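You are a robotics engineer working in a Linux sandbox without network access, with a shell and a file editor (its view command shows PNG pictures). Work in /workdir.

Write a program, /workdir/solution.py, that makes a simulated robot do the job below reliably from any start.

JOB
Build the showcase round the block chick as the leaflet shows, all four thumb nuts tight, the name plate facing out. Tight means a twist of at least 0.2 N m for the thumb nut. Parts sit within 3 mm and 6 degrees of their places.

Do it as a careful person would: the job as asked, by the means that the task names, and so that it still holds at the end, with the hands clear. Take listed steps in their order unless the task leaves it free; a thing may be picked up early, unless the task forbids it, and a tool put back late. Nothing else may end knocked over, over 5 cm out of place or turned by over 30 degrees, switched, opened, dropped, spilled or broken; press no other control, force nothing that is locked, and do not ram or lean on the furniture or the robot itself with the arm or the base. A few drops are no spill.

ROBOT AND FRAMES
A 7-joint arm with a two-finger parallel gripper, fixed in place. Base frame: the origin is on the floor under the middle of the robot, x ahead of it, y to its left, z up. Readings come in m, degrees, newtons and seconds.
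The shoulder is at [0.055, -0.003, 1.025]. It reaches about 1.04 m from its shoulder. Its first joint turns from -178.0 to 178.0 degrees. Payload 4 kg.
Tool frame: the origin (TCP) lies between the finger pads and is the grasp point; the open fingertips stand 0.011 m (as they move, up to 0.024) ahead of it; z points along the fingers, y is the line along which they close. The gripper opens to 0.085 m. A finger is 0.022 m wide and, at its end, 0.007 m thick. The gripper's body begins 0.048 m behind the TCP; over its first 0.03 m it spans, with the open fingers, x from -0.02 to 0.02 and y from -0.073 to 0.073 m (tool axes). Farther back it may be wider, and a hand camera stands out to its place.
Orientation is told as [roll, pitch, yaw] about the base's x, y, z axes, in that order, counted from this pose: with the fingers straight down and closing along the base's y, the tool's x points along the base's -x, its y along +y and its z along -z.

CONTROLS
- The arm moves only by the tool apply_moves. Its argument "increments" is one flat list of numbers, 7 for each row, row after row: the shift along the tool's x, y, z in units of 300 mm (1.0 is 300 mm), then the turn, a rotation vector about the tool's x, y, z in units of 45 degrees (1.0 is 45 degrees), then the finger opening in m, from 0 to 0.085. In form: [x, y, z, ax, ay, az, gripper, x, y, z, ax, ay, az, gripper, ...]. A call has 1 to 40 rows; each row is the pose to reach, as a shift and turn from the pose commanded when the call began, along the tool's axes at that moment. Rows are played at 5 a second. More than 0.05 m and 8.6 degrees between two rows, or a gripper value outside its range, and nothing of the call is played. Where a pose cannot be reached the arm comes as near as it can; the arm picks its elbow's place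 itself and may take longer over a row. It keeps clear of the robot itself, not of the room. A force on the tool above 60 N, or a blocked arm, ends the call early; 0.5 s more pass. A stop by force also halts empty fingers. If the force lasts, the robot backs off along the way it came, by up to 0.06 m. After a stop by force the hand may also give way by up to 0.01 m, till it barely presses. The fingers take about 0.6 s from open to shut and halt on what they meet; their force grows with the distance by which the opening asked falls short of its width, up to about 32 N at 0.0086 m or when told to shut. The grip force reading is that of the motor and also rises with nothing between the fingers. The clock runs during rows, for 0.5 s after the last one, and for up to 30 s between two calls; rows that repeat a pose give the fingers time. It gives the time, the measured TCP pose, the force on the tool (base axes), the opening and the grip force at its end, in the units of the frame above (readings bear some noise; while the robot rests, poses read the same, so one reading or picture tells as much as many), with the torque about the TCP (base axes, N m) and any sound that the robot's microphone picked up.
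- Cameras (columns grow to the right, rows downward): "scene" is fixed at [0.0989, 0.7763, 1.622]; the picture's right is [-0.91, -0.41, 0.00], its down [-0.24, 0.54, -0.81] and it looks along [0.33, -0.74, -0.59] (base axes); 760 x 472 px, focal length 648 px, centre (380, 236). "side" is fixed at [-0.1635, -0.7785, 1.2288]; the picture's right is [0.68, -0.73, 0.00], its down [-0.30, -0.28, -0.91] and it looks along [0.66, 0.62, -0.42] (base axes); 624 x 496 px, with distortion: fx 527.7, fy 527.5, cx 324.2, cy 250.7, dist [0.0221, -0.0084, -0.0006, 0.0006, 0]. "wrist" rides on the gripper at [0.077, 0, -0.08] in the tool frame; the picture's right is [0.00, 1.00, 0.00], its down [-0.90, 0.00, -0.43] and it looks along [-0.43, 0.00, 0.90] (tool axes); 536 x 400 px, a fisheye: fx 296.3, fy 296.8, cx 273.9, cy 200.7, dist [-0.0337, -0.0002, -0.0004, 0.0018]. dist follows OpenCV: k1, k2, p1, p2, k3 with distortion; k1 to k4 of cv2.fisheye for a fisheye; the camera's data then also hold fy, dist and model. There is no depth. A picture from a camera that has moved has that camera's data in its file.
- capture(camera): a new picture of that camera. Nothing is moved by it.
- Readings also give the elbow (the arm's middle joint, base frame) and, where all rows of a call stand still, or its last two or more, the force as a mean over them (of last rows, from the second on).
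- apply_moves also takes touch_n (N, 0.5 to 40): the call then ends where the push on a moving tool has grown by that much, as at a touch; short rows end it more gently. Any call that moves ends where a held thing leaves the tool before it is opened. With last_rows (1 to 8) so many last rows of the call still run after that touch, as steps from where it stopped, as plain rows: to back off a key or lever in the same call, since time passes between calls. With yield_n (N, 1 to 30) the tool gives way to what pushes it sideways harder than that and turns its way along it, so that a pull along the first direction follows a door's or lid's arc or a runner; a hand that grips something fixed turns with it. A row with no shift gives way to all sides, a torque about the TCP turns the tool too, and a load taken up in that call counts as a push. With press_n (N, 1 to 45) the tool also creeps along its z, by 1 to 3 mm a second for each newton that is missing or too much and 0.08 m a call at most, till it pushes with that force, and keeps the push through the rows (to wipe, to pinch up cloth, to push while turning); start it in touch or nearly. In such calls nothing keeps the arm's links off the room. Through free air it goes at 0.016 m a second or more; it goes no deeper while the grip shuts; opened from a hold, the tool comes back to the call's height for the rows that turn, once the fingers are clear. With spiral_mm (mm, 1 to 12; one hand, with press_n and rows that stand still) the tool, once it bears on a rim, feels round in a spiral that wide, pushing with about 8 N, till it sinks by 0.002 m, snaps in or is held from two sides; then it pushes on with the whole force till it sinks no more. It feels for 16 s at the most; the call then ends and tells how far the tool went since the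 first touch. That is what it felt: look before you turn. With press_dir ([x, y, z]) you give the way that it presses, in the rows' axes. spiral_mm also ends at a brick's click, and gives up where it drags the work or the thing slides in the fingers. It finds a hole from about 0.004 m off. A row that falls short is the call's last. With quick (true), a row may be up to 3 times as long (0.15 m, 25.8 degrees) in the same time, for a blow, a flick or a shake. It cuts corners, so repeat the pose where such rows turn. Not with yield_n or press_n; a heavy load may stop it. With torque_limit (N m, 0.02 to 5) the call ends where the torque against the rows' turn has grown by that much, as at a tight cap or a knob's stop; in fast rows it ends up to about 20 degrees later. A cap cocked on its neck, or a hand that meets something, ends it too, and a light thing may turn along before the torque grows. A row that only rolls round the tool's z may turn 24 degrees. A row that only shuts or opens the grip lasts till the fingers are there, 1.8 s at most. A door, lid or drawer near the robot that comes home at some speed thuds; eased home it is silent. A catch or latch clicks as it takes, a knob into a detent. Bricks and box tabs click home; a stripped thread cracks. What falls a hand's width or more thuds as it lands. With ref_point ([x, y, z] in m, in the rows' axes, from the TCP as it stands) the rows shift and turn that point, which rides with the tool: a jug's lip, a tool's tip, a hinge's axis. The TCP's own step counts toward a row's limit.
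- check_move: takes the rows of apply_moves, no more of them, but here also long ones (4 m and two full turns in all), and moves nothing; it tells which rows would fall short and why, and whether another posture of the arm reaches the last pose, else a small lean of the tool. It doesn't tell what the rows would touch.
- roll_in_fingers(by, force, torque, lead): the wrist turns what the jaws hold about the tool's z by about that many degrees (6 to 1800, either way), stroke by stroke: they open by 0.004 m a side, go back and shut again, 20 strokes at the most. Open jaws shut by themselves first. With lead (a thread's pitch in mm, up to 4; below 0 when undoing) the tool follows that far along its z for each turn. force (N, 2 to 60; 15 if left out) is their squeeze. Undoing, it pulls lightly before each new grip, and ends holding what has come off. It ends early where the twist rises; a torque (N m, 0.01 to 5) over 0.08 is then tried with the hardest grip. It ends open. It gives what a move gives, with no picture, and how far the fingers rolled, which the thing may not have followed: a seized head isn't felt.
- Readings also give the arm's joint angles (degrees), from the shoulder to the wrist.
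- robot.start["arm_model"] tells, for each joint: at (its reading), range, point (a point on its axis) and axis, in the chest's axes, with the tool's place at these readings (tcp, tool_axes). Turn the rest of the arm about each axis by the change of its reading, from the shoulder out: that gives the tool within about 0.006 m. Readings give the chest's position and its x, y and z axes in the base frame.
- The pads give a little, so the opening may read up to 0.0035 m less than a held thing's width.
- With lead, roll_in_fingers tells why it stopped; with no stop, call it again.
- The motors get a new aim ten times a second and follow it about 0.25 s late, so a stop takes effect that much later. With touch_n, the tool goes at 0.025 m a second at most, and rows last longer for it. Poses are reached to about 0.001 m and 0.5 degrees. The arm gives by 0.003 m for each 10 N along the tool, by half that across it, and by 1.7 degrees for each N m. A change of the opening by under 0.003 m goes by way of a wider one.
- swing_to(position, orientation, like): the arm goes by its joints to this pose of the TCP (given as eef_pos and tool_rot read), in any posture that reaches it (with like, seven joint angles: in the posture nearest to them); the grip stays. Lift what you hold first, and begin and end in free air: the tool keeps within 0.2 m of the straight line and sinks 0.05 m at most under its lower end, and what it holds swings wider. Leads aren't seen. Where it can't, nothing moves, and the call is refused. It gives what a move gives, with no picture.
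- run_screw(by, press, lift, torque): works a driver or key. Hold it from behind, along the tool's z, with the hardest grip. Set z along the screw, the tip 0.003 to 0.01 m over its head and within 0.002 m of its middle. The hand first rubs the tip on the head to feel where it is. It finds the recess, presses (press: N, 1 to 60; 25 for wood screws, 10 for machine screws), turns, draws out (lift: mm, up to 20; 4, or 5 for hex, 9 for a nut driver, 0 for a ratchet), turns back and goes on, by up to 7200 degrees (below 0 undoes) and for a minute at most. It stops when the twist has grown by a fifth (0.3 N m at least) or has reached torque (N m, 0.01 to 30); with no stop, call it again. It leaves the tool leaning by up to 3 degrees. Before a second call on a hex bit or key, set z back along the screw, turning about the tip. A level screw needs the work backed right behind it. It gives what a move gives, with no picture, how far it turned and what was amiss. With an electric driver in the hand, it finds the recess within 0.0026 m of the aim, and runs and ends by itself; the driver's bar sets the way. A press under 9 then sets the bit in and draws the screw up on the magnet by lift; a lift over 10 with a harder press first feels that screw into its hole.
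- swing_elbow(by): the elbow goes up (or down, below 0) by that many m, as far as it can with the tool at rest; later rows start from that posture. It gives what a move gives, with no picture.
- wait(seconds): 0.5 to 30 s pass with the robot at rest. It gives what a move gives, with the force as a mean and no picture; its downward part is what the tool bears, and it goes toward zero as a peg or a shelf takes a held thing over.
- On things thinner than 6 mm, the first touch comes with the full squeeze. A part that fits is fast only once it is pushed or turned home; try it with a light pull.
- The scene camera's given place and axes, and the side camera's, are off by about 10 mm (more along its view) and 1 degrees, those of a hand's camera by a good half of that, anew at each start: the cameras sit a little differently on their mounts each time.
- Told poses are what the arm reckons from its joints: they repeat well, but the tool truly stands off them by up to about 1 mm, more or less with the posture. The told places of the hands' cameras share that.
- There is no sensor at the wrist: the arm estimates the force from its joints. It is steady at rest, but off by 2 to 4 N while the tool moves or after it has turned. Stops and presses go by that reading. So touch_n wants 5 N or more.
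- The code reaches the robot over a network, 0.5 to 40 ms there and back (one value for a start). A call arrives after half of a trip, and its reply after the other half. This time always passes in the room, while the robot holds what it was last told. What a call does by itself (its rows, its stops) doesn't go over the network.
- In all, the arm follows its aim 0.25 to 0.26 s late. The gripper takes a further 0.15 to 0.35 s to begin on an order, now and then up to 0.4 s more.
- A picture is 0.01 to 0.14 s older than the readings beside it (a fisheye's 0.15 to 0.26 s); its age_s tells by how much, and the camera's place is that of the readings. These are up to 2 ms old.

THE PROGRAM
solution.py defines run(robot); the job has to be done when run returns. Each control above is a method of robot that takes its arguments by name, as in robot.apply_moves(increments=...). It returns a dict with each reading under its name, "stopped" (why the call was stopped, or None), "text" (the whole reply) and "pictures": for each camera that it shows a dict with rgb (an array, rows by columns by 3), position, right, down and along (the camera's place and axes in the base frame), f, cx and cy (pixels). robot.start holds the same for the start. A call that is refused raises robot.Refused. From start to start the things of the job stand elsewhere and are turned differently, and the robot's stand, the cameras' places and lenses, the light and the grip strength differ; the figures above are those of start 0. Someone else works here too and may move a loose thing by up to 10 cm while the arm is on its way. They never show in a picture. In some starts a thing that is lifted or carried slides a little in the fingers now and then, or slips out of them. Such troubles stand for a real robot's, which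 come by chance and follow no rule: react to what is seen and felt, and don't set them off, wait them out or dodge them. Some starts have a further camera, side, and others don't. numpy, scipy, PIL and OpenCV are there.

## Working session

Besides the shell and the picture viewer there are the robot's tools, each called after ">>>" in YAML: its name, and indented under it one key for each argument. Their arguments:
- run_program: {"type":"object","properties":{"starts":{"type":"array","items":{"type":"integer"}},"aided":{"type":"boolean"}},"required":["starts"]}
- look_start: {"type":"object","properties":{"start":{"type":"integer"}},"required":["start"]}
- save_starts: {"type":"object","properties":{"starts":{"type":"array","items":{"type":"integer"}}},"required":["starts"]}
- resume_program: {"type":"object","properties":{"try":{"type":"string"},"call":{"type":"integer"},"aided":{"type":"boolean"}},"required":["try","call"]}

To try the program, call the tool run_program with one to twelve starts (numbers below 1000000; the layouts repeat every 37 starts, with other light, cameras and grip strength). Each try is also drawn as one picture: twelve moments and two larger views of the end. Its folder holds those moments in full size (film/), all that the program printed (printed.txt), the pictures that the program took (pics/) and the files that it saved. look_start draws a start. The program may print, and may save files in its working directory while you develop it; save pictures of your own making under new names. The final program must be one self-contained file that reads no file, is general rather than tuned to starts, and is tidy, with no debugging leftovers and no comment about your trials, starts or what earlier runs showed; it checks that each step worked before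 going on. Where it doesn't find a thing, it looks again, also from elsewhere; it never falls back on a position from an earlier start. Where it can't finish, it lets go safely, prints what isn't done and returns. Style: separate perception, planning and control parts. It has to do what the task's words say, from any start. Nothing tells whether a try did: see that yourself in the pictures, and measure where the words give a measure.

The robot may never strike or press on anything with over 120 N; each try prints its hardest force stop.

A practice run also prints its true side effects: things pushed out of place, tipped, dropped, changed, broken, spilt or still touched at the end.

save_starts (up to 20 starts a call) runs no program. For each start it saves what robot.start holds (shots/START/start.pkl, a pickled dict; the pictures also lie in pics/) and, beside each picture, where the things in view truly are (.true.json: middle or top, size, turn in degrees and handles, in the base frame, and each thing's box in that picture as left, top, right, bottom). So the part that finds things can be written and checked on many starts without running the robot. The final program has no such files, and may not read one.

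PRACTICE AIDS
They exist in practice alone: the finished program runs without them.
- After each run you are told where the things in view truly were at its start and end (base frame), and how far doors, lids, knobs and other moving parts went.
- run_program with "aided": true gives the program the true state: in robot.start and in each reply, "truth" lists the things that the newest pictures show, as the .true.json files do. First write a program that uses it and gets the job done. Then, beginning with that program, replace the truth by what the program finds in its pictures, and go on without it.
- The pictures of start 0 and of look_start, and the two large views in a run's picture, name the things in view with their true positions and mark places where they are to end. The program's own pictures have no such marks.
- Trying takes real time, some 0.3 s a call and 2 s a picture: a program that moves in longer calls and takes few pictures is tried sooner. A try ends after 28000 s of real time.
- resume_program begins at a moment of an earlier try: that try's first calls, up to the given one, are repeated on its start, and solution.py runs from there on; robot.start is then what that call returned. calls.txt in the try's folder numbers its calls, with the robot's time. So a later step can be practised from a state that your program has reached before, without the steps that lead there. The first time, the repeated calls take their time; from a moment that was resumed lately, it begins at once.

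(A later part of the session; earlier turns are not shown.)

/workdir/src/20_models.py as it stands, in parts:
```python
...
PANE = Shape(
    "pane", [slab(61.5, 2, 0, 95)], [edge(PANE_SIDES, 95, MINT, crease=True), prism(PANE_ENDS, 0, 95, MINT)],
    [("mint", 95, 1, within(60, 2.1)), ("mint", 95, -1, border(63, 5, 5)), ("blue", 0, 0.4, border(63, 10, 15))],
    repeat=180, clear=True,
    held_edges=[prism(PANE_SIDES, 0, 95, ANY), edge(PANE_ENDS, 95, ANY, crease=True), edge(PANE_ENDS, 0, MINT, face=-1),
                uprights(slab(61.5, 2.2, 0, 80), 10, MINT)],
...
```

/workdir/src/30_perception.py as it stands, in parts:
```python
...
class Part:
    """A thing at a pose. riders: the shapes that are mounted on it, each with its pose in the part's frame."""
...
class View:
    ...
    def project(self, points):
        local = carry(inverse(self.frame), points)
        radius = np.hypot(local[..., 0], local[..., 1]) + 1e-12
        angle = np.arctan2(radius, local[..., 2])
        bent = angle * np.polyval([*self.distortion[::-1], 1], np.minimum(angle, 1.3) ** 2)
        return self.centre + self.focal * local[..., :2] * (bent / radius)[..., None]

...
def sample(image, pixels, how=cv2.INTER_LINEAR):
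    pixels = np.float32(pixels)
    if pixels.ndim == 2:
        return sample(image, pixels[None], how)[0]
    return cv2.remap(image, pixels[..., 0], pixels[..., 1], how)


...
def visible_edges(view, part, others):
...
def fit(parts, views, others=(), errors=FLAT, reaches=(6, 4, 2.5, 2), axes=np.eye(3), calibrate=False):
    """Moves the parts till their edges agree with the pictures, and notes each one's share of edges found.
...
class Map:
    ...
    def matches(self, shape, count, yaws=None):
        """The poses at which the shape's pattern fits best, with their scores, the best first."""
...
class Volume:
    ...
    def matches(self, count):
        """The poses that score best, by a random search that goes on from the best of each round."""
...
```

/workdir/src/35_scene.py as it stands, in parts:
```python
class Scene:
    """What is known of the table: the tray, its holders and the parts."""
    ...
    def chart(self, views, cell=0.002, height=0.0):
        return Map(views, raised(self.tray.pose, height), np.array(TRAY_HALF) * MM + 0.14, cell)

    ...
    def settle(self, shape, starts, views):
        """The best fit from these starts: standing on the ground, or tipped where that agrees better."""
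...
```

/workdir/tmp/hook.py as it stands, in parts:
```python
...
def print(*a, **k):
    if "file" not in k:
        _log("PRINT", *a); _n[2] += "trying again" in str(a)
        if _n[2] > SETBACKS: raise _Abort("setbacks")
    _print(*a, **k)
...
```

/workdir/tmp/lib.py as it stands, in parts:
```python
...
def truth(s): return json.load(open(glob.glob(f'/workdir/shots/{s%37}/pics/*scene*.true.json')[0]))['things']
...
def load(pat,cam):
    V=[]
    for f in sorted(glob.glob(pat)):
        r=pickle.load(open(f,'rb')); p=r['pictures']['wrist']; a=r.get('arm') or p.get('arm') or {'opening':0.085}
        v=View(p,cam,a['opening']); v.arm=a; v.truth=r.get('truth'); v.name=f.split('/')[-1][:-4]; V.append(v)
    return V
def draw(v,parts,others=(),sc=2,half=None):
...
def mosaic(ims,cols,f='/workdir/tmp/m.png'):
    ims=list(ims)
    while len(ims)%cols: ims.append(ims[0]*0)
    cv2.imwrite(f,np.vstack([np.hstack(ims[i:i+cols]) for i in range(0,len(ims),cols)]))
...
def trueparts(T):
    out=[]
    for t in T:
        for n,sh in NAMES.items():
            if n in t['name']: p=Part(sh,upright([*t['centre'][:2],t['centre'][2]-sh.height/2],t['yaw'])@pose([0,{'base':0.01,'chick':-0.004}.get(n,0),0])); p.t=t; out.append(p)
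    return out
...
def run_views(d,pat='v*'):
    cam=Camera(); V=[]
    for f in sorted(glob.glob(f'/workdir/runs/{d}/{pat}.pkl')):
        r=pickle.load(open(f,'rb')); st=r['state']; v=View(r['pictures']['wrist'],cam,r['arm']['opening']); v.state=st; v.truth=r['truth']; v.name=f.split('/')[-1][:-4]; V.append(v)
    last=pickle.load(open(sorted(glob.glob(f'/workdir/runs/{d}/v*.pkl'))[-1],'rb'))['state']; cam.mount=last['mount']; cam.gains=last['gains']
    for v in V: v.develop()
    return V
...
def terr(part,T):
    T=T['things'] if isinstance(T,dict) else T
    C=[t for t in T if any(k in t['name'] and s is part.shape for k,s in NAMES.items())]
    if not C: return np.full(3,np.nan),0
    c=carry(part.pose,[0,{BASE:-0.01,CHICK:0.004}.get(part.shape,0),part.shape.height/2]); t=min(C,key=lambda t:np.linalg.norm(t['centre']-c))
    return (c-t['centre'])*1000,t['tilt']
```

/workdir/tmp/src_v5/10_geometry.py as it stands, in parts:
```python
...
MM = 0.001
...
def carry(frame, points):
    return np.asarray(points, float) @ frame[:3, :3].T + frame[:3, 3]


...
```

```bash
cd /workdir; cat src/20_models.py; python3 tmp/show.py 3 028_start66:1 028_start66:7 028_start148:1 028_start148:7 028_start108:1 028_start108:7 028_start149:1 028_start149:7 028_start120:7
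```

```text
# ======================================================================== models
# Figures are in mm. A part's frame has its origin in the middle of its underside; its front is -y.
# A solid is a row (x0, x1, y0, y1, z0, z1, round). An edge sample is a row of its point, the normals
# of its two faces, the colour mix that falls across it, and whether it also shows from above as a crease.

BRIGHT = np.array([0.33, 0.33, 0.33, 0.0])  # weights of red, green, blue and yellowness
WARM = np.array([0.7, 0.0, -0.7, 0.0])
RED = np.array([0.8, -0.4, -0.4, 0.0])
GOLD = np.array([0.0, 0.0, 0.0, 1.0])
MINT = np.array([-0.2, 0.8, -0.2, 0.0])
GREEN = np.array([-0.6, 1.0, -0.3, 0.0])
ANY = np.zeros(4)

ROD_PLACES = [(68, 68), (-68, 68), (-68, -68), (68, -68)]
ROD_TOP = 134
SLOT_Y = -96


def box(x0, x1, y0, y1, z0, z1):
    return [x0, x1, y0, y1, z0, z1, 0]


def slab(half_x, half_y, z0, z1, y=0):
    return box(-half_x, half_x, y - half_y, y + half_y, z0, z1)


def disc(radius, z0, z1, x=0, y=0):
    return [x - radius, x + radius, y - radius, y + radius, z0, z1, 1]


def samples(points, first, second, mix, crease=False):
    columns = np.broadcast_arrays(np.asarray(points, float) * MM, first, second)
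    return np.hstack([*columns, np.tile([*mix, crease], (len(points), 1))])


def circle(radius, x=0, y=0, count=32):
    """An outline, as points and outward normals."""
    angles = np.arange(count) * 2 * np.pi / count
    normals = np.stack([np.cos(angles), np.sin(angles)], 1)
    return normals * radius + (x, y), normals


def polygon(corners, step):
    points, normals = [], []
    for start, end in zip(np.array(corners, float), np.roll(corners, -1, 0)):
        length = np.linalg.norm(end - start)
        count = max(1, int(length / step))
        points += [start + (end - start) * (k + 1) / (count + 1) for k in range(count)]
        normals += [np.array([end[1] - start[1], start[0] - end[0]]) / length] * count
    return np.array(points), np.array(normals)


def rectangle(solid, step):
    x0, x1, y0, y1 = solid[:4]
    return polygon([(x0, y0), (x1, y0), (x1, y1), (x0, y1)], step)


def sides(xs, ys, axis):
    """Two opposite sides of a rectangle, which face along the axis."""
    points = np.array([(x, y) for x in xs for y in ys])
    return points, np.sign(points) * axis


def fourfold(corners, step):
    turns = ([[1, 0], [0, 1]], [[0, 1], [-1, 0]], [[-1, 0], [0, -1]], [[0, -1], [1, 0]])
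    return polygon(np.vstack([np.array(corners) @ turn for turn in turns]), step)


def edge(outline, height, mix, face=1, crease=False, hole=False):
    """The samples of an outline at a height, as the edge of a face that looks up (1) or down (-1)."""
    points, normals = (np.pad(values, ((0, 0), (0, 1))) for values in outline)
    return samples(points + height * UP, face * UP, -normals if hole else normals, mix, crease)


def prism(outline, bottom, top, mix, hole=False):
    return np.vstack([edge(outline, top, mix, hole=hole), edge(outline, bottom, mix, face=-1, hole=hole)])


def uprights(solid, step, mix, crease=False):
    heights = np.arange(solid[4] + step / 2, solid[5], step)
    return np.vstack([samples([(x, y, z) for z in heights], [sx, 0, 0], [0, sy, 0], mix, crease)
                      for x, sx in zip(solid[0:2], (-1, 1)) for y, sy in zip(solid[2:4], (-1, 1))])


def block(solid, step, mix):
    return np.vstack([prism(rectangle(solid, step), solid[4], solid[5], mix), uprights(solid, step, mix)])


def skin(solid, step=4):
    """Points on the top and the sides of a solid."""
    x0, x1, y0, y1, z0, z1, is_round = solid
    axes = [np.linspace(a, b, 2 + int((b - a) / step)) for a, b in ((x0, x1), (y0, y1), (z0, z1))]
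    points = np.stack(np.meshgrid(*axes), -1).reshape(-1, 3)
    points = points[np.isin(points[:, 0], (x0, x1)) | np.isin(points[:, 1], (y0, y1)) | (points[:, 2] == z1)]
    if is_round:
        middle = np.array([x0 + x1, y0 + y1]) / 2
        offset = points[:, :2] - middle
        points[:, :2] = middle + offset * (np.abs(offset).max(1) / (np.hypot(*offset.T) + 1e-9))[:, None]
    return points * MM


def corners_of(boxes):
    return np.stack([boxes[:, (x, y, z)] for x in (0, 1) for y in (2, 3) for z in (4, 5)], 1)


def inside(solids, points):
    """Which of the points lie in one of the solids."""
    offset = (2 * points[:, None] - solids[:, 0:6:2] - solids[:, 1:6:2]) / (solids[:, 1:6:2] - solids[:, 0:6:2])
    return np.any((abs(offset).max(2) < 1) & (solids[:, 6] * np.hypot(offset[..., 0], offset[..., 1]) < 1), 1)


def within(half_x, half_y, y=0):
    return lambda u, v: (abs(u) < half_x) & (abs(v - y) < half_y)


def border(inner_x, inner_y, width):
    return lambda u, v: within(inner_x + width, inner_y + width)(u, v) & ~within(inner_x, inner_y)(u, v)


def annulus(inner, outer):
    return lambda u, v: (np.hypot(u, v) >= inner) & (np.hypot(u, v) < outer)


class Shape:
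    """What a thing is like: its solids, its edges, and the pattern of colours by which it is found.

    pattern: rows (colour, height, weight, region). repeat: the turn after which it looks the same (0 if round).
    held_edges: those that show in the hand, if they differ. agreement: the least share of its edges that a true find has.
    fallen_edges: those that show however it lies. patches: its colour then, and how many pixels wide that is at most.
    marks: a colour and the points of its surface that have it; they tell its front from its other sides.
    """

    def __init__(self, name, solids, edges=(), pattern=(), repeat=360, held_edges=(), fallen_edges=(), agreement=0.55,
                 patches=None, marks=None, one_colour=False, clear=False):
        self.name, self.pattern, self.repeat, self.agreement = name, pattern, repeat, agreement
        self.patches, self.marks, self.one_colour, self.clear = patches, marks, one_colour, clear
        self.solids = np.array(solids, float) * ([MM] * 6 + [1])
        self.edges = np.vstack([np.zeros((0, 14)), *edges])
        self.held_edges, self.fallen_edges = (np.vstack(edges) if edges else self.edges for edges in (held_edges, fallen_edges))
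        self.skin = np.vstack([skin(solid) for solid in solids])
        self.corners = corners_of(self.solids).reshape(-1, 3)
        self.height = self.solids[:, 5].max()
        self.radius = np.hypot(self.skin[:, 0], self.skin[:, 1]).max()


TRAY_HALF = (390, 156)
MAT_OVER_TABLE = 9
TRAY = Shape(
    "tray",
    [slab(394, 2, -9, 7, y) for y in (-158, 158)] + [box(x - 2, x + 2, -160, 160, -9, 7) for x in (-392, 392)],
    [prism(rectangle(slab(*TRAY_HALF, 0, 0), 14), 0, 6, WARM, hole=True)],
    [("blue", 0, 1, border(360, 126, 28)), ("blue", 0, -1, border(394, 160, 28))], repeat=180, agreement=0.4)

SLOT_SOLID = slab(40.5, 7.7, 18, 26, SLOT_Y)
SLOT = Shape(
    "slot", [SLOT_SOLID],
    [edge(rectangle(SLOT_SOLID, 7), 26, BRIGHT, crease=True),
     edge(rectangle(slab(37, 3.2, 0, 0, SLOT_Y), 7), 26, BRIGHT, crease=True, hole=True)])

BASE = Shape(
    "base",
    [box(-88, 88, -108, 88, 0, 18), slab(79, 56.6, 18, 21), slab(56.6, 79, 18, 21), SLOT_SOLID, disc(4, 21, 41)]
    + [disc(2.5, 18, ROD_TOP, x, y) for x, y in ROD_PLACES],
    [prism(rectangle(box(-88, 88, -108, 88, 0, 0), 8), 0, 18, WARM),
     prism(fourfold([(56.6, -79), (56.6, -56.6), (79, -56.6)], 7), 18, 21, -WARM), SLOT.edges]
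    + [edge(circle(2.5, x, y, 12), ROD_TOP, BRIGHT) for x, y in ROD_PLACES],
    [("dark", 20, 0.6, lambda u, v: within(76, 76)(u, v) & (np.hypot(u, v) > 50) & (np.minimum(abs(u), abs(v)) < 55)),
     ("brown", 20, 0.4, lambda u, v: within(86, 12, -94)(u, v) & (abs(u) > 44)),
     ("dark", 20, -0.5, border(82, 82, 16))])

BEARING = Shape(
    "bearing", [disc(21, 0, 10)],
    [edge(circle(21, count=48), 10, BRIGHT, crease=True), edge(circle(5.1, count=16), 10, BRIGHT, crease=True, hole=True)],
    [("white", 10, 1, annulus(7, 19)), ("white", 10, -1, annulus(24, 30))], repeat=0)

TURNTABLE = Shape(
    "turntable", [disc(48, 0, 6), disc(22.6, 6, 18), disc(3, 18, 27)],
    [prism(circle(48, count=72), 0, 6, RED), edge(circle(3, count=12), 27, -RED)],
    [("red", 5, 1, annulus(24, 46)), ("red", 5, -1, annulus(52, 62))], repeat=0)

CHICK_YELLOW = [slab(12.8, 12.8, 30, 54), slab(12.4, 20.6, 5, 30), slab(20.4, 12.5, 5, 30), slab(4.5, 4.5, 14, 29, 24)]
CHICK_BEAK = slab(4, 4, 34, 43, -16)
CHICK = Shape(
    "chick", CHICK_YELLOW + [CHICK_BEAK, box(-12, 12, -20, 4, 0, 5)],
    [block(solid, 3, GOLD) for solid in CHICK_YELLOW] + [block(CHICK_BEAK, 2, RED)],
    [("gold", 20, 0.5, within(16, 16)), ("gold", 50, 0.5, within(11, 11)), ("gold", 20, -0.3, annulus(36, 44)),
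     ("red", 38, 0.3, within(4, 4, -16))], agreement=0.5, one_colour=True,
    marks=("red", [(0, -16.5, 43.5), (0, -20.5, 38.5)]))

ROD_TIP = Shape("rod tip", [disc(2.5, -10, 0)], [edge(circle(2.5, count=32), 0, BRIGHT)], repeat=0)

POST_TOP = [edge(fourfold([(3.7, -10.2), (10.2, -10.2), (10.2, -3.7), (5.8, -3.7), (5.8, 3.7)], 2), 100, BRIGHT, crease=True),
            edge(rectangle(slab(3.2, 3.2, 0, 0), 2.5), 100, BRIGHT, crease=True, hole=True)]
POST_RAILS = [np.vstack(rows) for rows in zip(sides((-9, -6, 6, 9), (-11, 11), (0, 1)), sides((-11, 11), (-9, -6, 6, 9), (1, 0)))]
POST = Shape(
    "post", [slab(11, 11, 0, 100)], POST_TOP,
    [("white", 100, 1, lambda u, v: within(11, 11)(u, v) & (np.minimum(abs(u), abs(v)) > 3)),
     ("white", 100, -1, border(14, 14, 6)), ("blue", 0, 0.4, border(14, 14, 6))], repeat=90,
    held_edges=[*POST_TOP, uprights(slab(11, 11, 0, 60), 6, ANY),
                edge(fourfold([(4, -11), (11, -11), (11, -4)], 1.4), 0, ANY, face=-1)],
    fallen_edges=[uprights(slab(11, 11, 0, 100), 9, ANY, crease=True),
                  *(edge(POST_RAILS, height, ANY, face, crease=True) for height, face in ((0, -1), (100, 1)))],
    patches=("white", 45))

PANE_SIDES = sides(np.linspace(-57, 57, 16), (-2.2, 2.2), (0, 1))
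PANE_ENDS = sides((-61.5, 61.5), np.linspace(-0.6, 0.6, 10), (1, 0))
PANE = Shape(
    "pane", [slab(61.5, 2, 0, 95)], [edge(PANE_SIDES, 95, MINT, crease=True), prism(PANE_ENDS, 0, 95, MINT)],
    [("mint", 95, 1, within(60, 2.1)), ("mint", 95, -1, border(63, 5, 5)), ("blue", 0, 0.4, border(63, 10, 15))],
    repeat=180, clear=True,
    held_edges=[prism(PANE_SIDES, 0, 95, ANY), edge(PANE_ENDS, 95, ANY, crease=True), edge(PANE_ENDS, 0, MINT, face=-1),
                uprights(slab(61.5, 2.2, 0, 80), 10, MINT)],
    fallen_edges=[*(prism(PANE_SIDES, z, z + 1, GREEN) for z in (-0.5, 94.5)),
                  *(uprights(box(x, x + 1, -2.2, 2.2, 0, 95), 8, GREEN) for x in (-62, 61))],
    patches=("green", 11))
PANE_RIM = Shape("rim", [slab(64, 4.5, z - 3, z + 3) for z in (0, 95)] + [box(x - 3, x + 3, -4.5, 4.5, 0, 95) for x in (-61, 61)])

LID = Shape(
    "lid", [slab(82, 82, 0, 8.5), disc(13.5, 8.5, 24), disc(16, 24, 32)],
    [prism(rectangle(slab(82, 82, 0, 0), 8), 0, 8.5, WARM), edge(rectangle(slab(54, 54, 0, 0), 8), 8.5, WARM, crease=True, hole=True),
     edge(circle(16), 32, GOLD)],
    [("brown", 8, 1, border(57, 57, 23)), ("brown", 8, -0.5, border(38, 38, 13)), ("brown", 8, -0.5, border(85, 85, 10))],
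    repeat=90)

NUT = Shape(
    "nut", [disc(13.2, 4, 11.5), disc(7.5, 0, 4), disc(9.5, 11.5, 14)],
    [edge(circle(13.8, count=56), 11.5, GOLD), edge(circle(12, count=24), 0, GOLD, face=-1)],
    [("gold", 4, 1, annulus(0, 11)), ("gold", 4, -1, annulus(19, 24))], repeat=0, agreement=0.45,
    held_edges=[edge(circle(14.4, count=56), 11.5, GOLD), edge(circle(13.3, count=56), 4.5, ANY, face=-1)],
    fallen_edges=[prism(circle(13.6, count=48), 4.3, 11.5, ANY), edge(circle(7.2, count=24), 0, ANY, face=-1),
                  edge(circle(2.6, count=12), 0, BRIGHT, face=-1, hole=True)])

PLATE_EDGES = [edge(rectangle(slab(36, 2.3, 0, 0), 3), 27.5, GOLD), uprights(slab(36, 2.3, 8, 28), 2, GOLD)]
PLATE = Shape(
    "name plate", [slab(36, 2, 0, 28)], PLATE_EDGES,
    [("gold", 25, 1, within(35, 2.1)), ("gold", 25, -1, lambda u, v: within(42, 17)(u, v) & (abs(v) > 11))], repeat=180,
    held_edges=[*PLATE_EDGES, edge(rectangle(slab(34, 2.3, 0, 0), 3), 0, GOLD, face=-1)])

HOLDERS = {POST: Shape("stud", [disc(3, 0, 16)]), PANE: Shape("rack", [slab(43, 6.5, 0, 15)], clear=True),
           PLATE: Shape("rack", [slab(26, 6, 0, 6)], clear=True)}

WIDEST = 0.085
FINGER_HALF_WIDTH = 0.011
CAMERA_PLACE = np.array([0.077, 0.0, -0.08])
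CAMERA_AXIS = np.array([-0.43, 0.0, 0.903])


def tip_lead(opening):
    """How far the fingertips stand ahead of the TCP."""
    return np.interp(opening, [0, 0.027, 0.042, 0.06, 0.085], [0.024, 0.0234, 0.0218, 0.0185, 0.011])


@lru_cache
def hand_boxes(opening, shut_to):
    """The hand's half on the side of +y as it shuts, in the tool frame; the first four boxes are the finger."""
    inner, pad, tip, root = shut_to / 2 / MM, opening / 2 / MM, tip_lead(shut_to) / MM, tip_lead(opening) / MM
    return np.array([
        (-11, 11, inner, pad + 8, root - 18, tip), (-11, 11, inner, pad + 13, root - 38, tip - 18),
        (-14, 14, inner + 2, pad + 31, root - 58, tip - 38), (-20, 20, inner + 2, max(pad + 31, 64), -98, min(tip - 56, -40)),
        (-20, 20, 0, 45, -330, -48), (-38, 38, 0, 42, -330, -98), (-54, 0, 0, 24, -330, -80), (60, 104, 0, 22, -330, -78),
        (0, 60, 0, 22, -330, -98), (-42, 92, 0, 46, -330, -133)]) * MM


@lru_cache
def hand_corners(opening, shut_to):
    corners = corners_of(hand_boxes(opening, shut_to))
    return np.hstack([corners, corners * (1, -1, 1)])
```

View /workdir/tmp/m.png

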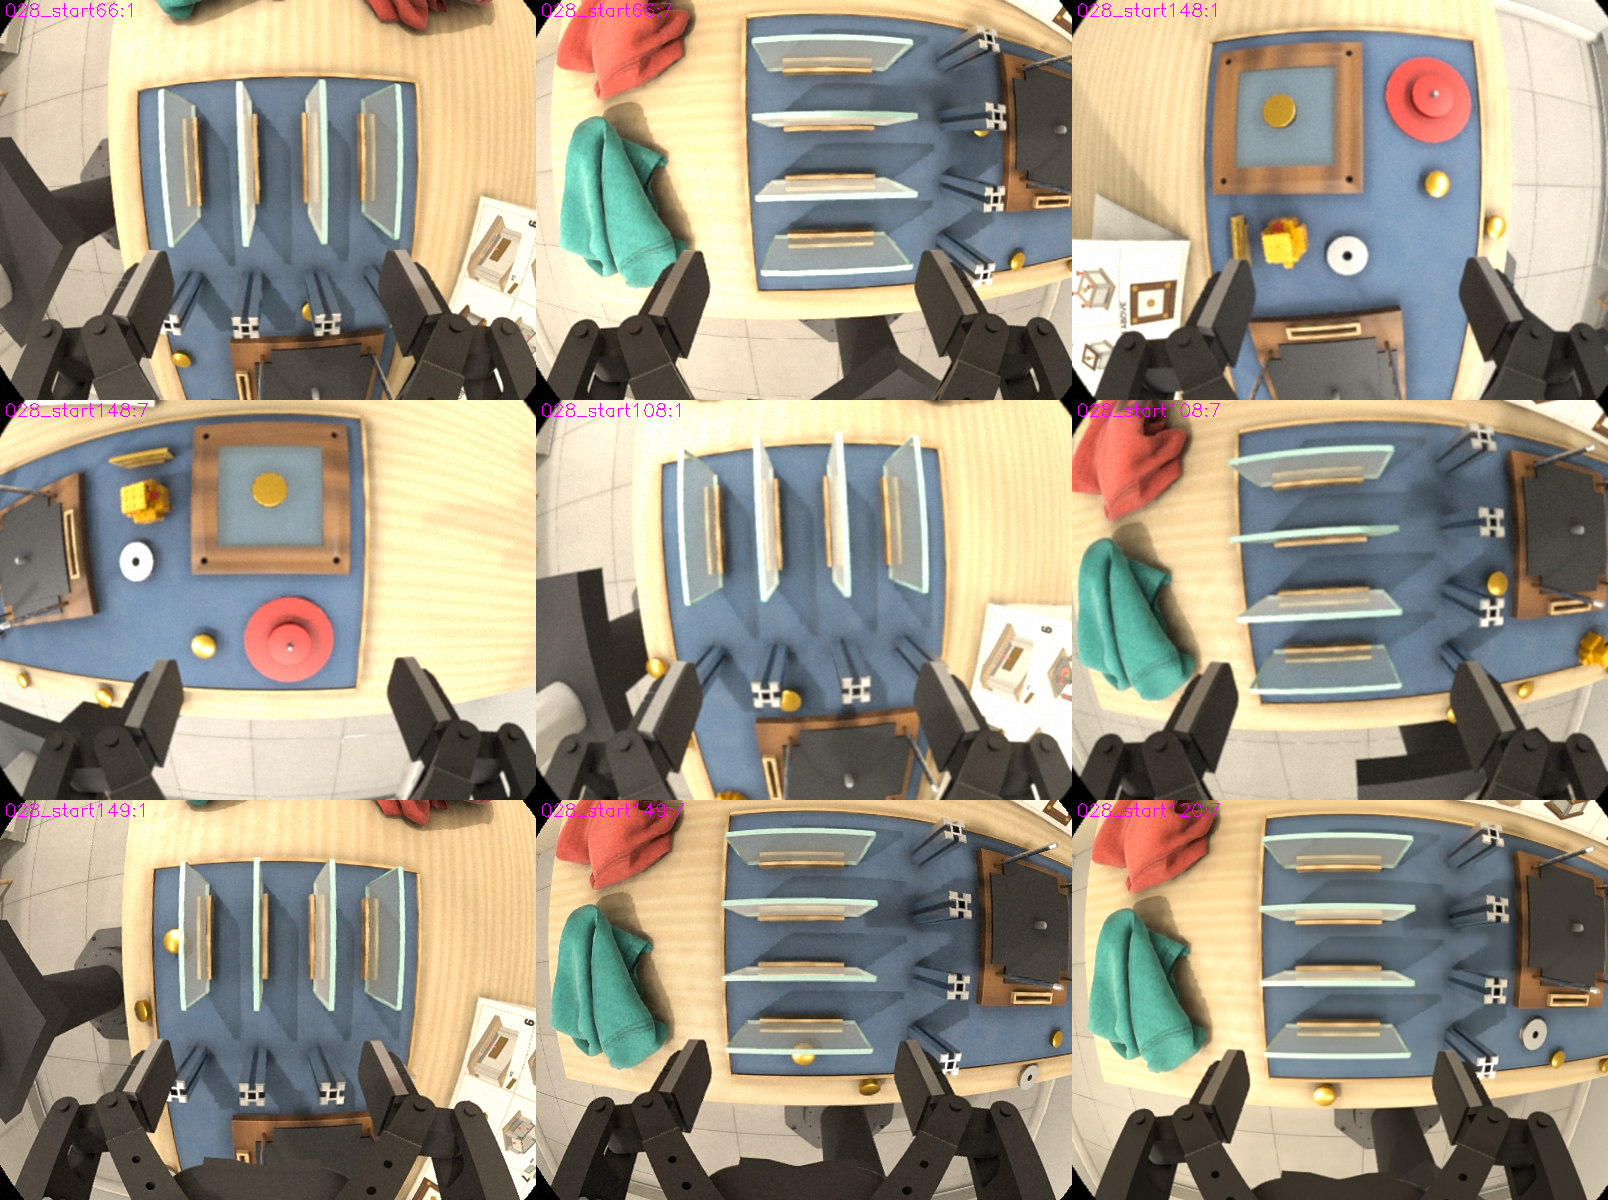

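```bash
cd /workdir; export OMP_NUM_THREADS=1; cat > tmp/c1.py <<'E'
exec(open('tmp/lib.py').read())
for s in (66,148,108,149,120,135,154,126,158,121,123,133):
    V=run_views(f'028_start{s}','v0[01]*')[:10]; st=pickle.load(open(sorted(glob.glob(f'runs/028_start{s}/v*.pkl'))[-1],'rb'))['state']
    T=truth(s); P=[p for p in trueparts(T) if p.shape is PANE]
    pts=np.vstack([carry(p.pose,np.array([(x,0,95) for x in range(-50,51,5)])*MM) for p in P])
    px=np.vstack([sample(v.rgb,v.project(pts))[sample(v.free,v.project(pts))>.9] for v in V]).astype(float)
    sc=Scene(st['tray']); ch=sc.chart(V)
    print(s,'f',V[0].focal[0].round(),'gains',st['gains'],'raw',np.percentile(px,[25,50,75],axis=0).round().tolist(),[round(float(a),2) for a,_ in ch.matches(PANE,7)])
E
python3 tmp/c1.py; for s in 66 148 108; do grep -v "   >" runs/028_start$s/log.txt | head -5; done
```

```text
66 f 296.0 gains [0.8  0.88 0.97] raw [[232.0, 251.0, 229.0], [244.0, 254.0, 237.0], [251.0, 255.0, 247.0]] [1.0, 0.97, 0.86, 0.85, 0.78, 0.76, 0.76]
148 f 296.0 gains [0.74 0.77 0.82] raw [[241.0, 254.0, 251.0], [250.0, 255.0, 254.0], [254.0, 255.0, 255.0]] [0.75, 0.73, 0.65, 0.64, 0.63, 0.62, 0.6]
108 f 296.0 gains [0.79 0.84 0.92] raw [[233.0, 252.0, 231.0], [245.0, 254.0, 241.0], [253.0, 255.0, 252.0]] [0.89, 0.83, 0.77, 0.77, 0.73, 0.67, 0.67]
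149 f 296.0 gains [0.89 0.97 1.08] raw [[214.0, 231.0, 211.0], [222.0, 242.0, 219.0], [233.0, 252.0, 228.0]] [1.14, 1.07, 0.98, 0.95, 0.95, 0.93, 0.86]
120 f 296.0 gains [0.82 0.89 1.02] raw [[226.0, 241.0, 217.0], [238.0, 253.0, 228.0], [249.0, 255.0, 237.0]] [1.01, 0.97, 0.86, 0.85, 0.82, 0.79, 0.78]
135 f 296.0 gains [1.01 1.05 1.11] raw [[183.0, 210.0, 194.0], [195.0, 220.0, 205.0], [205.0, 226.0, 213.0]] [1.15, 1.05, 1.04, 1.01, 0.93, 0.93, 0.92]
154 f 296.0 gains [0.82 0.82 0.82] raw [[222.0, 254.0, 250.0], [241.0, 255.0, 255.0], [252.0, 255.0, 255.0]] [0.91, 0.81, 0.78, 0.73, 0.71, 0.7, 0.67]
126 f 296.0 gains [1.24 1.26 1.28] raw [[137.0, 157.0, 152.0], [155.0, 172.0, 162.0], [166.0, 185.0, 175.0]] [1.14, 1.09, 1.01, 0.97, 0.93, 0.91, 0.89]
158 f 296.0 gains [0.84 0.95 1.03] raw [[227.0, 237.0, 220.0], [238.0, 247.0, 228.0], [250.0, 254.0, 238.0]] [1.14, 0.98, 0.97, 0.95, 0.92, 0.9, 0.83]
121 f 296.0 gains [0.99 1.09 1.21] raw [[197.0, 214.0, 189.0], [208.0, 223.0, 199.0], [221.0, 231.0, 207.0]] [1.15, 1.13, 1.11, 1.04, 0.99, 0.98, 0.96]
123 f 296.0 gains [0.99 1.06 1.18] raw [[173.0, 198.0, 178.0], [198.0, 226.0, 201.0], [218.0, 238.0, 216.0]] [1.12, 0.97, 0.96, 0.9, 0.9, 0.86, 0.83]
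133 f 296.0 gains [1.11 1.04 1.02] raw [[171.0, 217.0, 213.0], [182.0, 226.0, 222.0], [198.0, 239.0, 236.0]] [1.17, 1.05, 1.04, 0.99, 0.97, 0.93, 0.89]
  79.7 c60 PRINT Stopped: not found: pane.
  82.9 c61 PRINT Not in place or not tight: bearing, turntable, chick, post, post, post, post, pane, pane, pane, pane, lid, nut, nut, nut, nut, name plate.
  82.9 c61 END real 148
  77.5 c60 PRINT Stopped: not found: pane.
  80.5 c61 PRINT Not in place or not tight: bearing, turntable, chick, post, post, post, post, pane, pane, pane, pane, lid, nut, nut, nut, nut, name plate.
  80.5 c61 END real 154
  78.6 c60 PRINT Stopped: not found: pane.
  81.6 c61 PRINT Not in place or not tight: bearing, turntable, chick, post, post, post, post, pane, pane, pane, pane, lid, nut, nut, nut, nut, name plate.
  81.6 c61 END real 143
```

```bash
cd /workdir; export OMP_NUM_THREADS=1; cat > tmp/c2.py <<'E'
exec(open('tmp/lib.py').read())
for s in map(int,sys.argv[1:]):
    V=run_views(f'028_start{s}','v0[01]*')[:10]; st=pickle.load(open(sorted(glob.glob(f'runs/028_start{s}/v*.pkl'))[-1],'rb'))['state']
    T=truth(s); P=[p for p in trueparts(T) if p.shape is PANE]
    sc=Scene(st['tray']); sc.camera=V[0].camera; ch=sc.chart(V)
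    print(s,[n for n,*_ in st['parts']].count('pane'))
    for a,pl in ch.matches(PANE,11):
        p=sc.settle(PANE,[pl],V); print('   %.2f'%a, terr(Part(PANE,pl),T)[0], terr(p,T)[0], 'q%.2f'%p.quality, p.edges_seen)
E
python3 tmp/c2.py 66 148 108 120
```

```text
66 2
   1.00 [-1.87  0.61  0.4 ] [-1.3   0.16  0.4 ] q0.76 260
   0.97 [-1.44  1.03  0.4 ] [-1.02  1.1   0.4 ] q0.92 238
   0.86 [ 15.1  -16.36   0.4 ] [-2.41  1.4   0.4 ] q0.63 260
   0.85 [ 14.11 -14.52   0.4 ] [-0.55  0.74  0.4 ] q0.84 234
   0.78 [-17.43  16.17   0.4 ] [-13.67  12.63   0.4 ] q0.55 260
   0.76 [-18.41  18.01   0.4 ] [-16.92  17.08   0.4 ] q0.58 238
   0.76 [ 30.65 -31.92   0.4 ] [ 33.46 -34.53   0.4 ] q0.37 274
   0.74 [ 29.67 -30.08   0.4 ] [ 25.53 -25.44   0.4 ] q0.49 250
   0.70 [ 186.64 -102.23    0.4 ] [ 187.62 -100.95    0.4 ] q0.23 79
   0.69 [-18.71 -41.65   0.4 ] [-21.86 -44.84   0.4 ] q0.14 189
   0.67 [1.52 1.19 0.4 ] [-1.11  0.93  0.4 ] q0.87 260
148 3
   0.75 [ 0.05 -1.22 -0.84] [-0.07  0.16 -0.84] q0.57 260
   0.73 [ 0.05  0.78 -0.84] [-0.11  0.94 -0.84] q0.88 240
   0.65 [  0.05 -23.22  -0.84] [-0.08  0.13 -0.84] q0.56 260
   0.64 [  0.05 -21.22  -0.84] [ 0.09  1.24 -0.84] q0.57 242
   0.63 [ 0.05 -1.22 -0.84] [-0.3  -0.14 -0.84] q0.63 260
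   0.62 [ 0.05 20.78 -0.84] [ 0.16 33.74 -0.84] q0.31 248
   0.60 [ -1.95 -45.22  -0.84] [ -0.78 -45.23  -0.84] q0.22 260
   0.59 [ -1.95 -43.22  -0.84] [ 0.07 -0.68 -0.84] q0.57 242
   0.58 [ 0.05 22.78 -0.84] [ 0.06 20.86 -0.84] q0.48 234
   0.57 [  0.05 -23.22  -0.84] [ -0.32 -23.22  -0.84] q0.38 260
   0.55 [  0.05 -45.22  -0.84] [ -0.34 -45.22  -0.84] q0.31 271
108 3
   0.89 [-0.63 -0.21  0.69] [-0.36  0.35  0.69] q0.60 248
   0.83 [-0.63  1.8   0.69] [-0.51  1.61  0.69] q0.77 220
   0.77 [ -0.62 -22.21   0.69] [-0.35  0.33  0.69] q0.61 248
   0.77 [-0.63 21.79  0.69] [-0.41 25.49  0.69] q0.40 232
   0.73 [ -0.62 -20.2    0.69] [-0.44 -6.8   0.69] q0.57 224
   0.67 [ -0.62 -44.21   0.69] [ -0.49 -46.61   0.69] q0.31 260
   0.67 [-0.63 23.8   0.69] [-0.45 26.92  0.69] q0.53 205
   0.66 [ -2.62 -42.2    0.69] [ -0.46 -13.63   0.69] q0.55 238
   0.64 [-0.62 -2.21  0.69] [-0.56  0.68  0.69] q0.69 260
   0.63 [-0.63 45.79  0.69] [-0.56 41.45  0.69] q0.39 224
   0.61 [-0.63 -0.21  0.69] [-0.43  0.98  0.69] q0.63 258
120 4
   1.01 [0.12 0.32 0.25] [ 0.84 -0.43  0.25] q0.78 260
   0.97 [0.59 0.71 0.25] [0.79 0.56 0.25] q0.87 246
   0.86 [ 15.66 -15.25   0.25] [ 0.86 -0.46  0.25] q0.78 260
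   0.85 [-15.42  15.9    0.25] [-9.73 10.2   0.25] q0.57 260
   0.82 [ 16.13 -14.87   0.25] [ 3.89 -2.45  0.25] q0.65 248
   0.79 [ 29.78 -32.23   0.25] [ 27.35 -26.8    0.25] q0.44 270
   0.78 [-14.95  16.28   0.25] [-14.07  15.6    0.25] q0.57 240
   0.77 [0.65 0.94 0.25] [1.02 0.35 0.25] q0.83 260
   0.73 [ 30.25 -31.85   0.25] [ 4.89 -3.47  0.25] q0.60 258
   0.71 [-30.96  31.47   0.25] [-25.95  26.44   0.25] q0.49 250
   0.71 [ 16.19 -14.63   0.25] [1.04 0.33 0.25] q0.83 260
```

```bash
cd /workdir; export OMP_NUM_THREADS=1; cat > tmp/c3.py <<'E'
exec(open('tmp/lib.py').read())
G=[]
for d in sorted(glob.glob('runs/0[12]*_start*')):
    f=sorted(glob.glob(d+'/v*.pkl'))
    if len(f)>10:
        r=pickle.load(open(f[-1],'rb'))
        if 'state' in r and 'gains' in r['state']: G.append((int(d.split('start')[1]),float(r['state']['gains'][1])))
print(sorted((round(g,2),s) for s,g in dict(G).items()))
s=148
V=run_views(f'028_start{s}','v0[01]*')[:10]; T=truth(s); P=[p for p in trueparts(T) if p.shape is PANE]
for p in P: fit([p],V); print(p.quality, terr(p,T))
ims=[draw(v,P,sc=3,half=400) for v in V if sum(len(visible_edges(v,p,[])) for p in P)>100]
mosaic(ims[:4],2)
E
python3 tmp/c3.py
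```

```text
[(0.77, 148), (0.82, 154), (0.83, 51), (0.84, 108), (0.88, 21), (0.88, 66), (0.89, 120), (0.9, 10), (0.91, 18), (0.92, 3), (0.92, 7), (0.94, 16), (0.94, 39), (0.94, 41), (0.95, 0), (0.95, 57), (0.95, 70), (0.95, 158), (0.96, 38), (0.96, 61), (0.97, 1), (0.97, 37), (0.97, 149), (0.98, 29), (0.98, 48), (0.99, 2), (0.99, 12), (0.99, 13), (1.0, 4), (1.01, 19), (1.01, 33), (1.02, 5), (1.03, 20), (1.04, 6), (1.04, 133), (1.05, 9), (1.05, 17), (1.05, 135), (1.06, 123), (1.07, 8), (1.08, 62), (1.09, 42), (1.09, 121), (1.14, 36), (1.26, 126), (1.41, 52)]
0.5925925925925926 (array([-0.03,  0.8 ,  0.  ]), 0)
0.6555555555555556 (array([-0.15,  0.84,  0.  ]), 0)
0.5333333333333333 (array([-0.13,  0.05,  0.  ]), 0)
0.788 (array([-0.32,  0.76,  0.  ]), 0)
```

View /workdir/tmp/m.png

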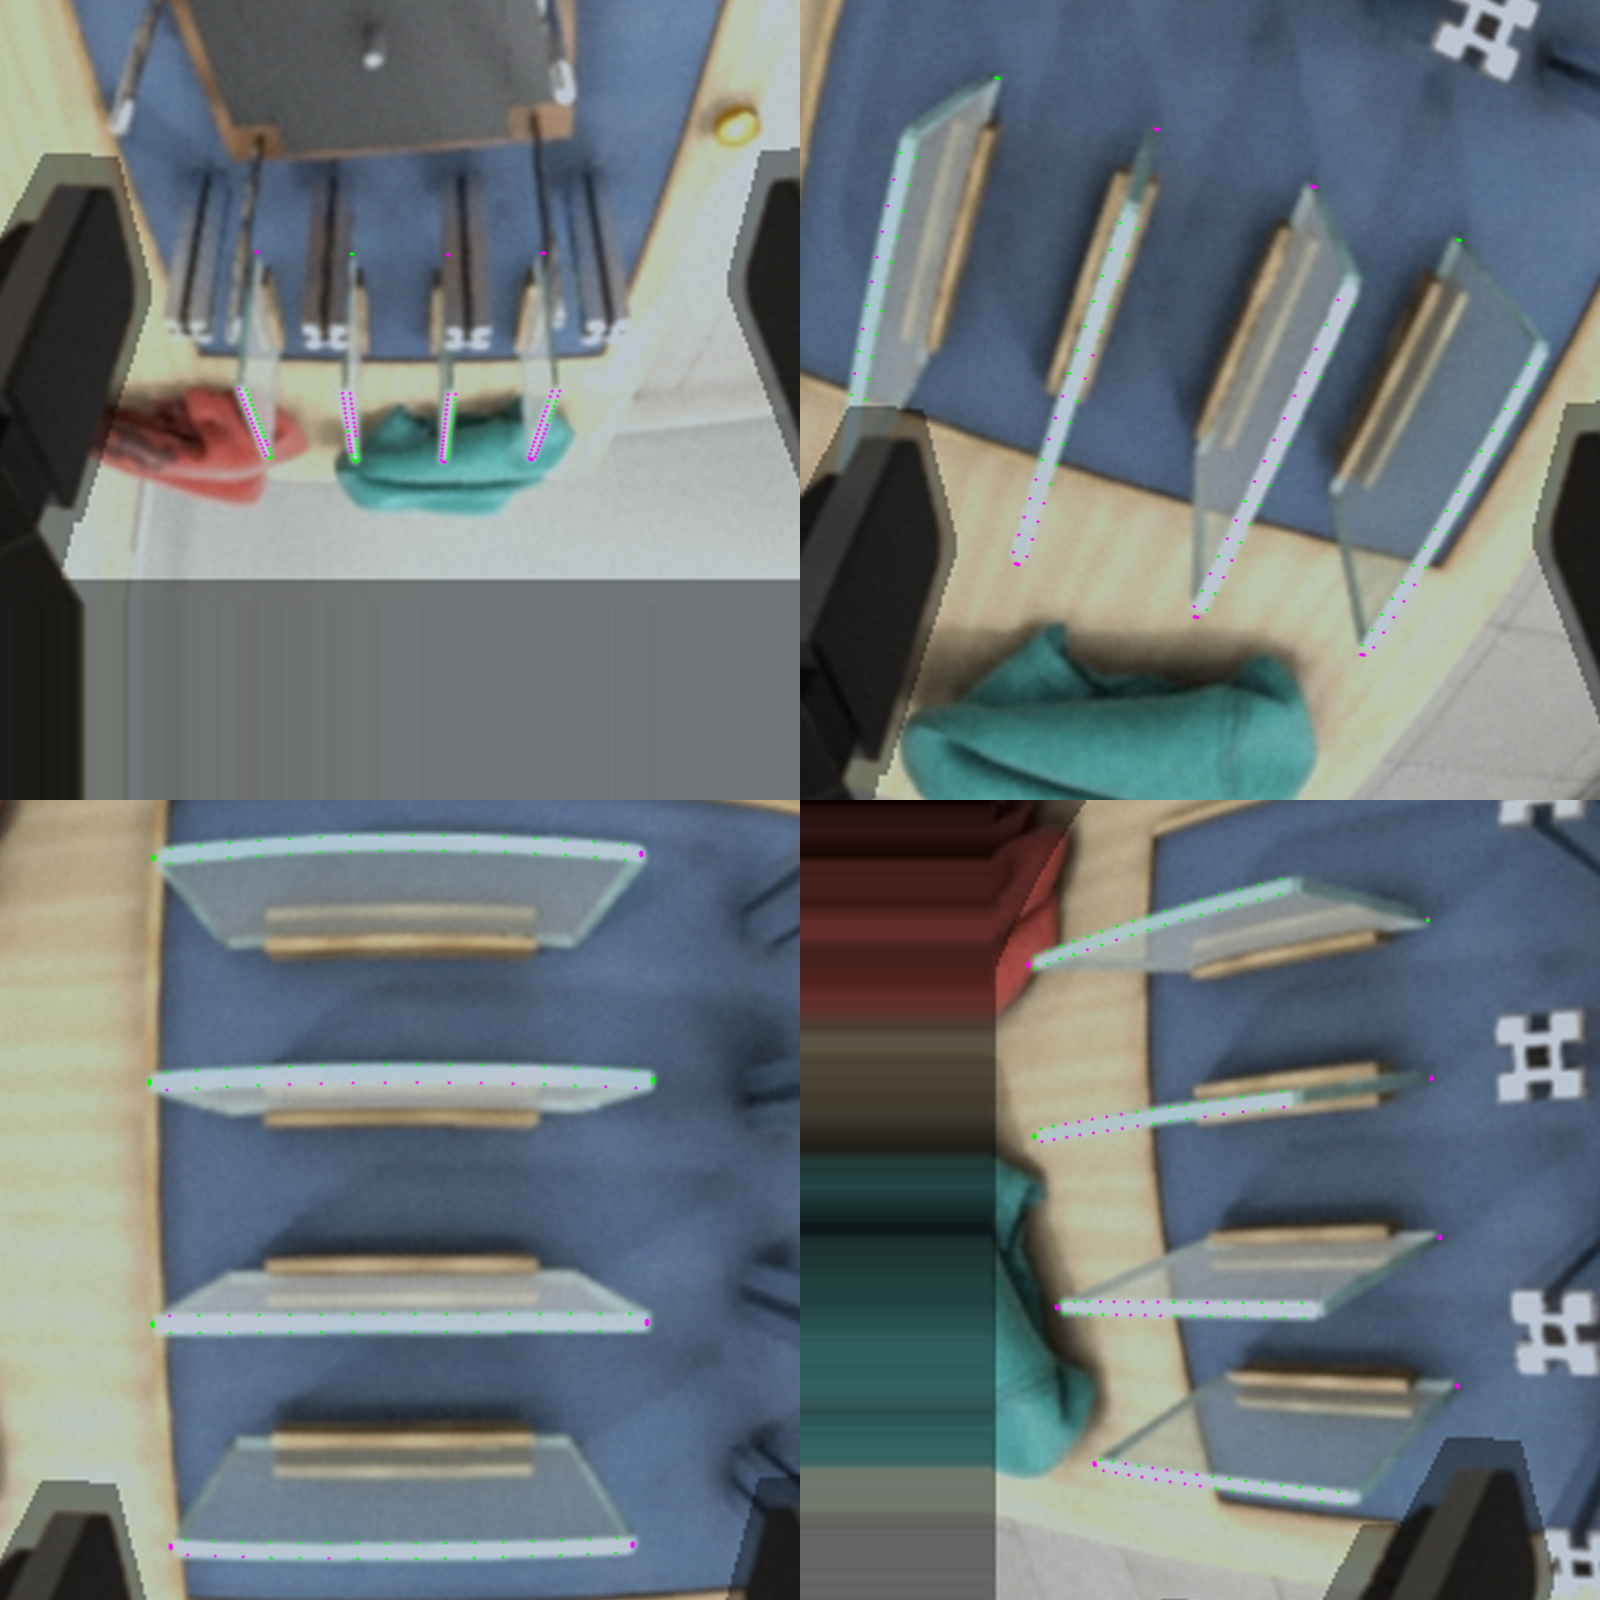

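```bash
cd /workdir; cat tmp/trk.py; cat src/50_control.py; ls runs/019_start51 | grep pkl | sed 's/v[0-9]*_//' | sort | uniq -c
```

```text
import pickle,glob,numpy as np,sys
d,names=sys.argv[1],sys.argv[2].split(','); last={}
for f in sorted(glob.glob(f'runs/{d}/v*.pkl')):
    T=pickle.load(open(f,'rb'))['truth']; T=T['things'] if isinstance(T,dict) else T
    for t in T or []:
        if any(k in t['name'] for k in names):
            c=np.round(np.array(t['centre'])*1000); seen=last.setdefault(t['name'],[])
            if not any(np.abs(c-s).max()<2 for s in seen): seen.append(c); print(f.split('/')[-1][:-4],t['name'],c,t['yaw'],t['tilt'])


# ======================================================================== control

SWING_HEIGHT = 0.13  # over the usual height of travel, as the hand strays in a swing


class Setback(Exception):
    """A step went wrong in a way that another try may mend."""


class Slip(Setback):
    """The part has left the fingers."""


class OutOfReach(Setback):
    """The arm doesn't get to a pose."""


class Arm:
    """The robot's controls in terms of poses. It knows the part that it holds, and notices when that is gone."""

    def __init__(self, robot):
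        self.robot, self.grip = robot, WIDEST
        self.part, self.held_width = None, 0
        self.in_hand = self.taken_as = np.eye(4)  # the part's pose in the tool frame, now and when it was taken
        self.take(robot.start)

    def take(self, reply, aim=None):
        self.reply, self.opening = reply, reply["opening"]
        self.tool = pose(reply["eef_pos"], Rotation.from_euler("xyz", reply["tool_rot"], degrees=True).as_matrix()) @ DOWN
        arrived = aim is not None and not reply["stopped"] and distance(aim, self.tool) < 2.5 * MM
        self.command = blend(aim, self.tool, 0.5) if arrived else self.tool
        if self.part:
            before, self.part.pose = self.part.pose, self.tool @ self.in_hand
            if self.opening < max(self.held_width - 3 * MM, self.held_width / 2):
                self.part.pose = blend(before, self.part.pose, 0.25)
                self.let_be()
                raise Slip("it slipped out of the fingers")

    @property
    def load(self):
        return load_of(self.part.shape, inverse(self.in_hand)) if self.part else NOTHING

    @property
    def roll(self):
        roll, joint = roll_of(self.tool), self.reply["joint angles"][6]
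        return roll - 360 * np.sign(roll) if abs(roll) > 120 and roll * joint < 0 else roll

    def send(self, rows, aim, **options):
        """Plays rows of a shift, a turn and an opening; False if something stopped them."""
        increments = [float(value) for shift, turn, grip in rows for value in (*np.divide(shift, 0.3), *np.divide(turn, 45), grip)]
        self.take(self.robot.apply_moves(increments=increments, **options), aim)
        return not self.reply["stopped"]

    def play(self, poses, **options):
        """Goes through the poses; False if something stopped it."""
        poses = [place for start, goal in zip([self.command, *poses], poses) for place in steps(start, goal, 0.049, 8.5)]
        while poses:
            turns = [turn_between(self.command, place) for place in poses[:40]]
            count = next((k for k, turn in enumerate(turns) if k and np.linalg.norm(turn) > 170), len(turns))
            rows = [(carry(inverse(self.command), place[:3, 3]), turn, self.grip) for place, turn in zip(poses[:count], turns)]
            if not self.send(rows, poses[count - 1], **options):
                return False
            poses = poses[count:]
        return True

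    def line(self, start, goal, length):
        foot = foot_of(self.load)
        return [reaching(place, foot) for place in steps(start, goal, length, 4)]

    def move(self, goal, length=0.02):
        """A short straight move through free air."""
        rows = self.line(self.command, goal, length)
        if not self.play(rows + rows[-1:]):
            raise Setback("the hand was stopped")

    def feel(self, goal, length, force):
        """A straight move that ends at a touch; False if it did."""
        return self.play(self.line(self.command, goal, length), touch_n=force)

    def travel(self, room, goal, grip=None):
        """Goes over everything to the goal, first drawing a held part gently up."""
        self.grip = self.grip if grip is None else grip
        start, rows = self.command, []
        if self.part and room.over(start, self.load)[2, 3] > start[2, 3] + 0.03:
            rows = self.line(start, raised(start, 0.03), 0.01)
            start = rows[-1]
        if not self.play(rows + room.route(start, self.roll, goal, self.load) + [goal]):
            raise Setback("the hand was stopped on its way")
        wrist_flipped = abs(self.reply["joint angles"][4]) > 110 and tilt_of(goal @ DOWN) < 35
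        if wrist_flipped or not self.is_at(goal):
            self.swing(room, goal)
        if not self.is_at(goal):
            raise OutOfReach("the arm doesn't get there")

    def is_at(self, goal):
        return distance(self.tool, goal) < 5 * MM and np.linalg.norm(turn_between(self.tool, goal)) < 3

    def swing(self, room, goal):
        """Goes to a goal by way of the arm's usual posture, if there is a way."""
        start, over = (reaching(raised(room.over(tool, self.load), SWING_HEIGHT), foot_of(self.load)) for tool in (self.tool, goal))
        self.move(start)
        angles = Rotation.from_matrix((over @ DOWN)[:3, :3]).as_euler("xyz", degrees=True)
        usual = [float(azimuth_of(over)), 30, 0, 90, 0, 60, float(np.clip(roll_of(over), -170, 170))]
        with suppress(self.robot.Refused):
            self.take(self.robot.swing_to(position=over[:3, 3].tolist(), orientation=angles.tolist(), like=usual))
            self.move(room.over(goal, self.load))
            self.move(goal)

        self.grip = opening
        self.send([((0, 0, 0), (0, 0, 0), opening)], self.command)

    def spin(self, angle, sink=0.0, regrip=None, **options):
        """Rolls about the tool's own axis; with regrip, the fingers open that wide for it, and then shut again."""
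        count = int(np.ceil(abs(angle) / 23))
        rows = [((0, 0, sink), (0, 0, angle * k / count), regrip or self.grip) for k in range(count + 1)]
        if regrip:
            rows = [((0, 0, 0), (0, 0, 0), regrip), *rows, (*rows[-1][:2], self.grip)]
        return self.send(rows if sink or regrip else rows[1:], backed(self.command, -sink) @ about("z", angle), **options)

    def twist(self, angle, slack, torque):
        """Grips anew, as hard as it can, and rolls slowly; True if it met that torque."""
        self.grip = 0.0
        self.send([((0, 0, 0), (0, 0, 0), opening) for opening in (slack, self.grip)], self.command)
        rows = [((0, 0, 0), (0, 0, each), self.grip) for each in np.arange(2, angle + 1, 2)]
        self.send(rows, self.command @ about("z", angle), torque_limit=torque)
        return "torque" in (self.reply["stopped"] or "")

    def seek(self):
        """Presses the held part down while feeling round for the opening."""
        self.send([((0, 0, 0), (0, 0, 0), self.grip)] * 2, None, press_n=9, spiral_mm=3, press_dir=(-self.command[2, :3]).tolist())

    def hold(self, part, in_hand):
        self.part, self.in_hand, self.held_width = part, in_hand, min(self.opening, GRIPS[part.shape].width)
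        self.taken_as, part.pose, part.held, part.fallen = in_hand, self.tool @ in_hand, True, False

    def look_at_load(self, view):
        """Notes how the picture shows the held part to sit; False if it can't be made out."""
        place = see_in_hand(self.part, view, self.tool)
        if place is not None:
            self.part.pose, self.in_hand = place, inverse(self.tool) @ place
        return place is not None

    def load_has_turned(self, view, others):
        place = see_in_hand(self.part, view, self.tool, others)
        return place is not None and np.linalg.norm(turn_between(self.part.pose, place)[:2]) > 4

    def let_be(self):
        if self.part:
            self.part.held, self.part = False, None

    def release(self, opening):
        """Opens, and draws the fingers back."""
        self.let_be()
        self.set_grip(opening)
        self.move(backed(self.command, STAND_OFF))

    def look(self, camera):
        return View(self.robot.capture(camera="wrist")["pictures"]["wrist"], camera, self.opening)
     21 aim.pkl
     19 grasp.pkl
      1 hover.pkl
     17 seen_in.pkl
     17 turned.pkl
     13 view_from.pkl
```

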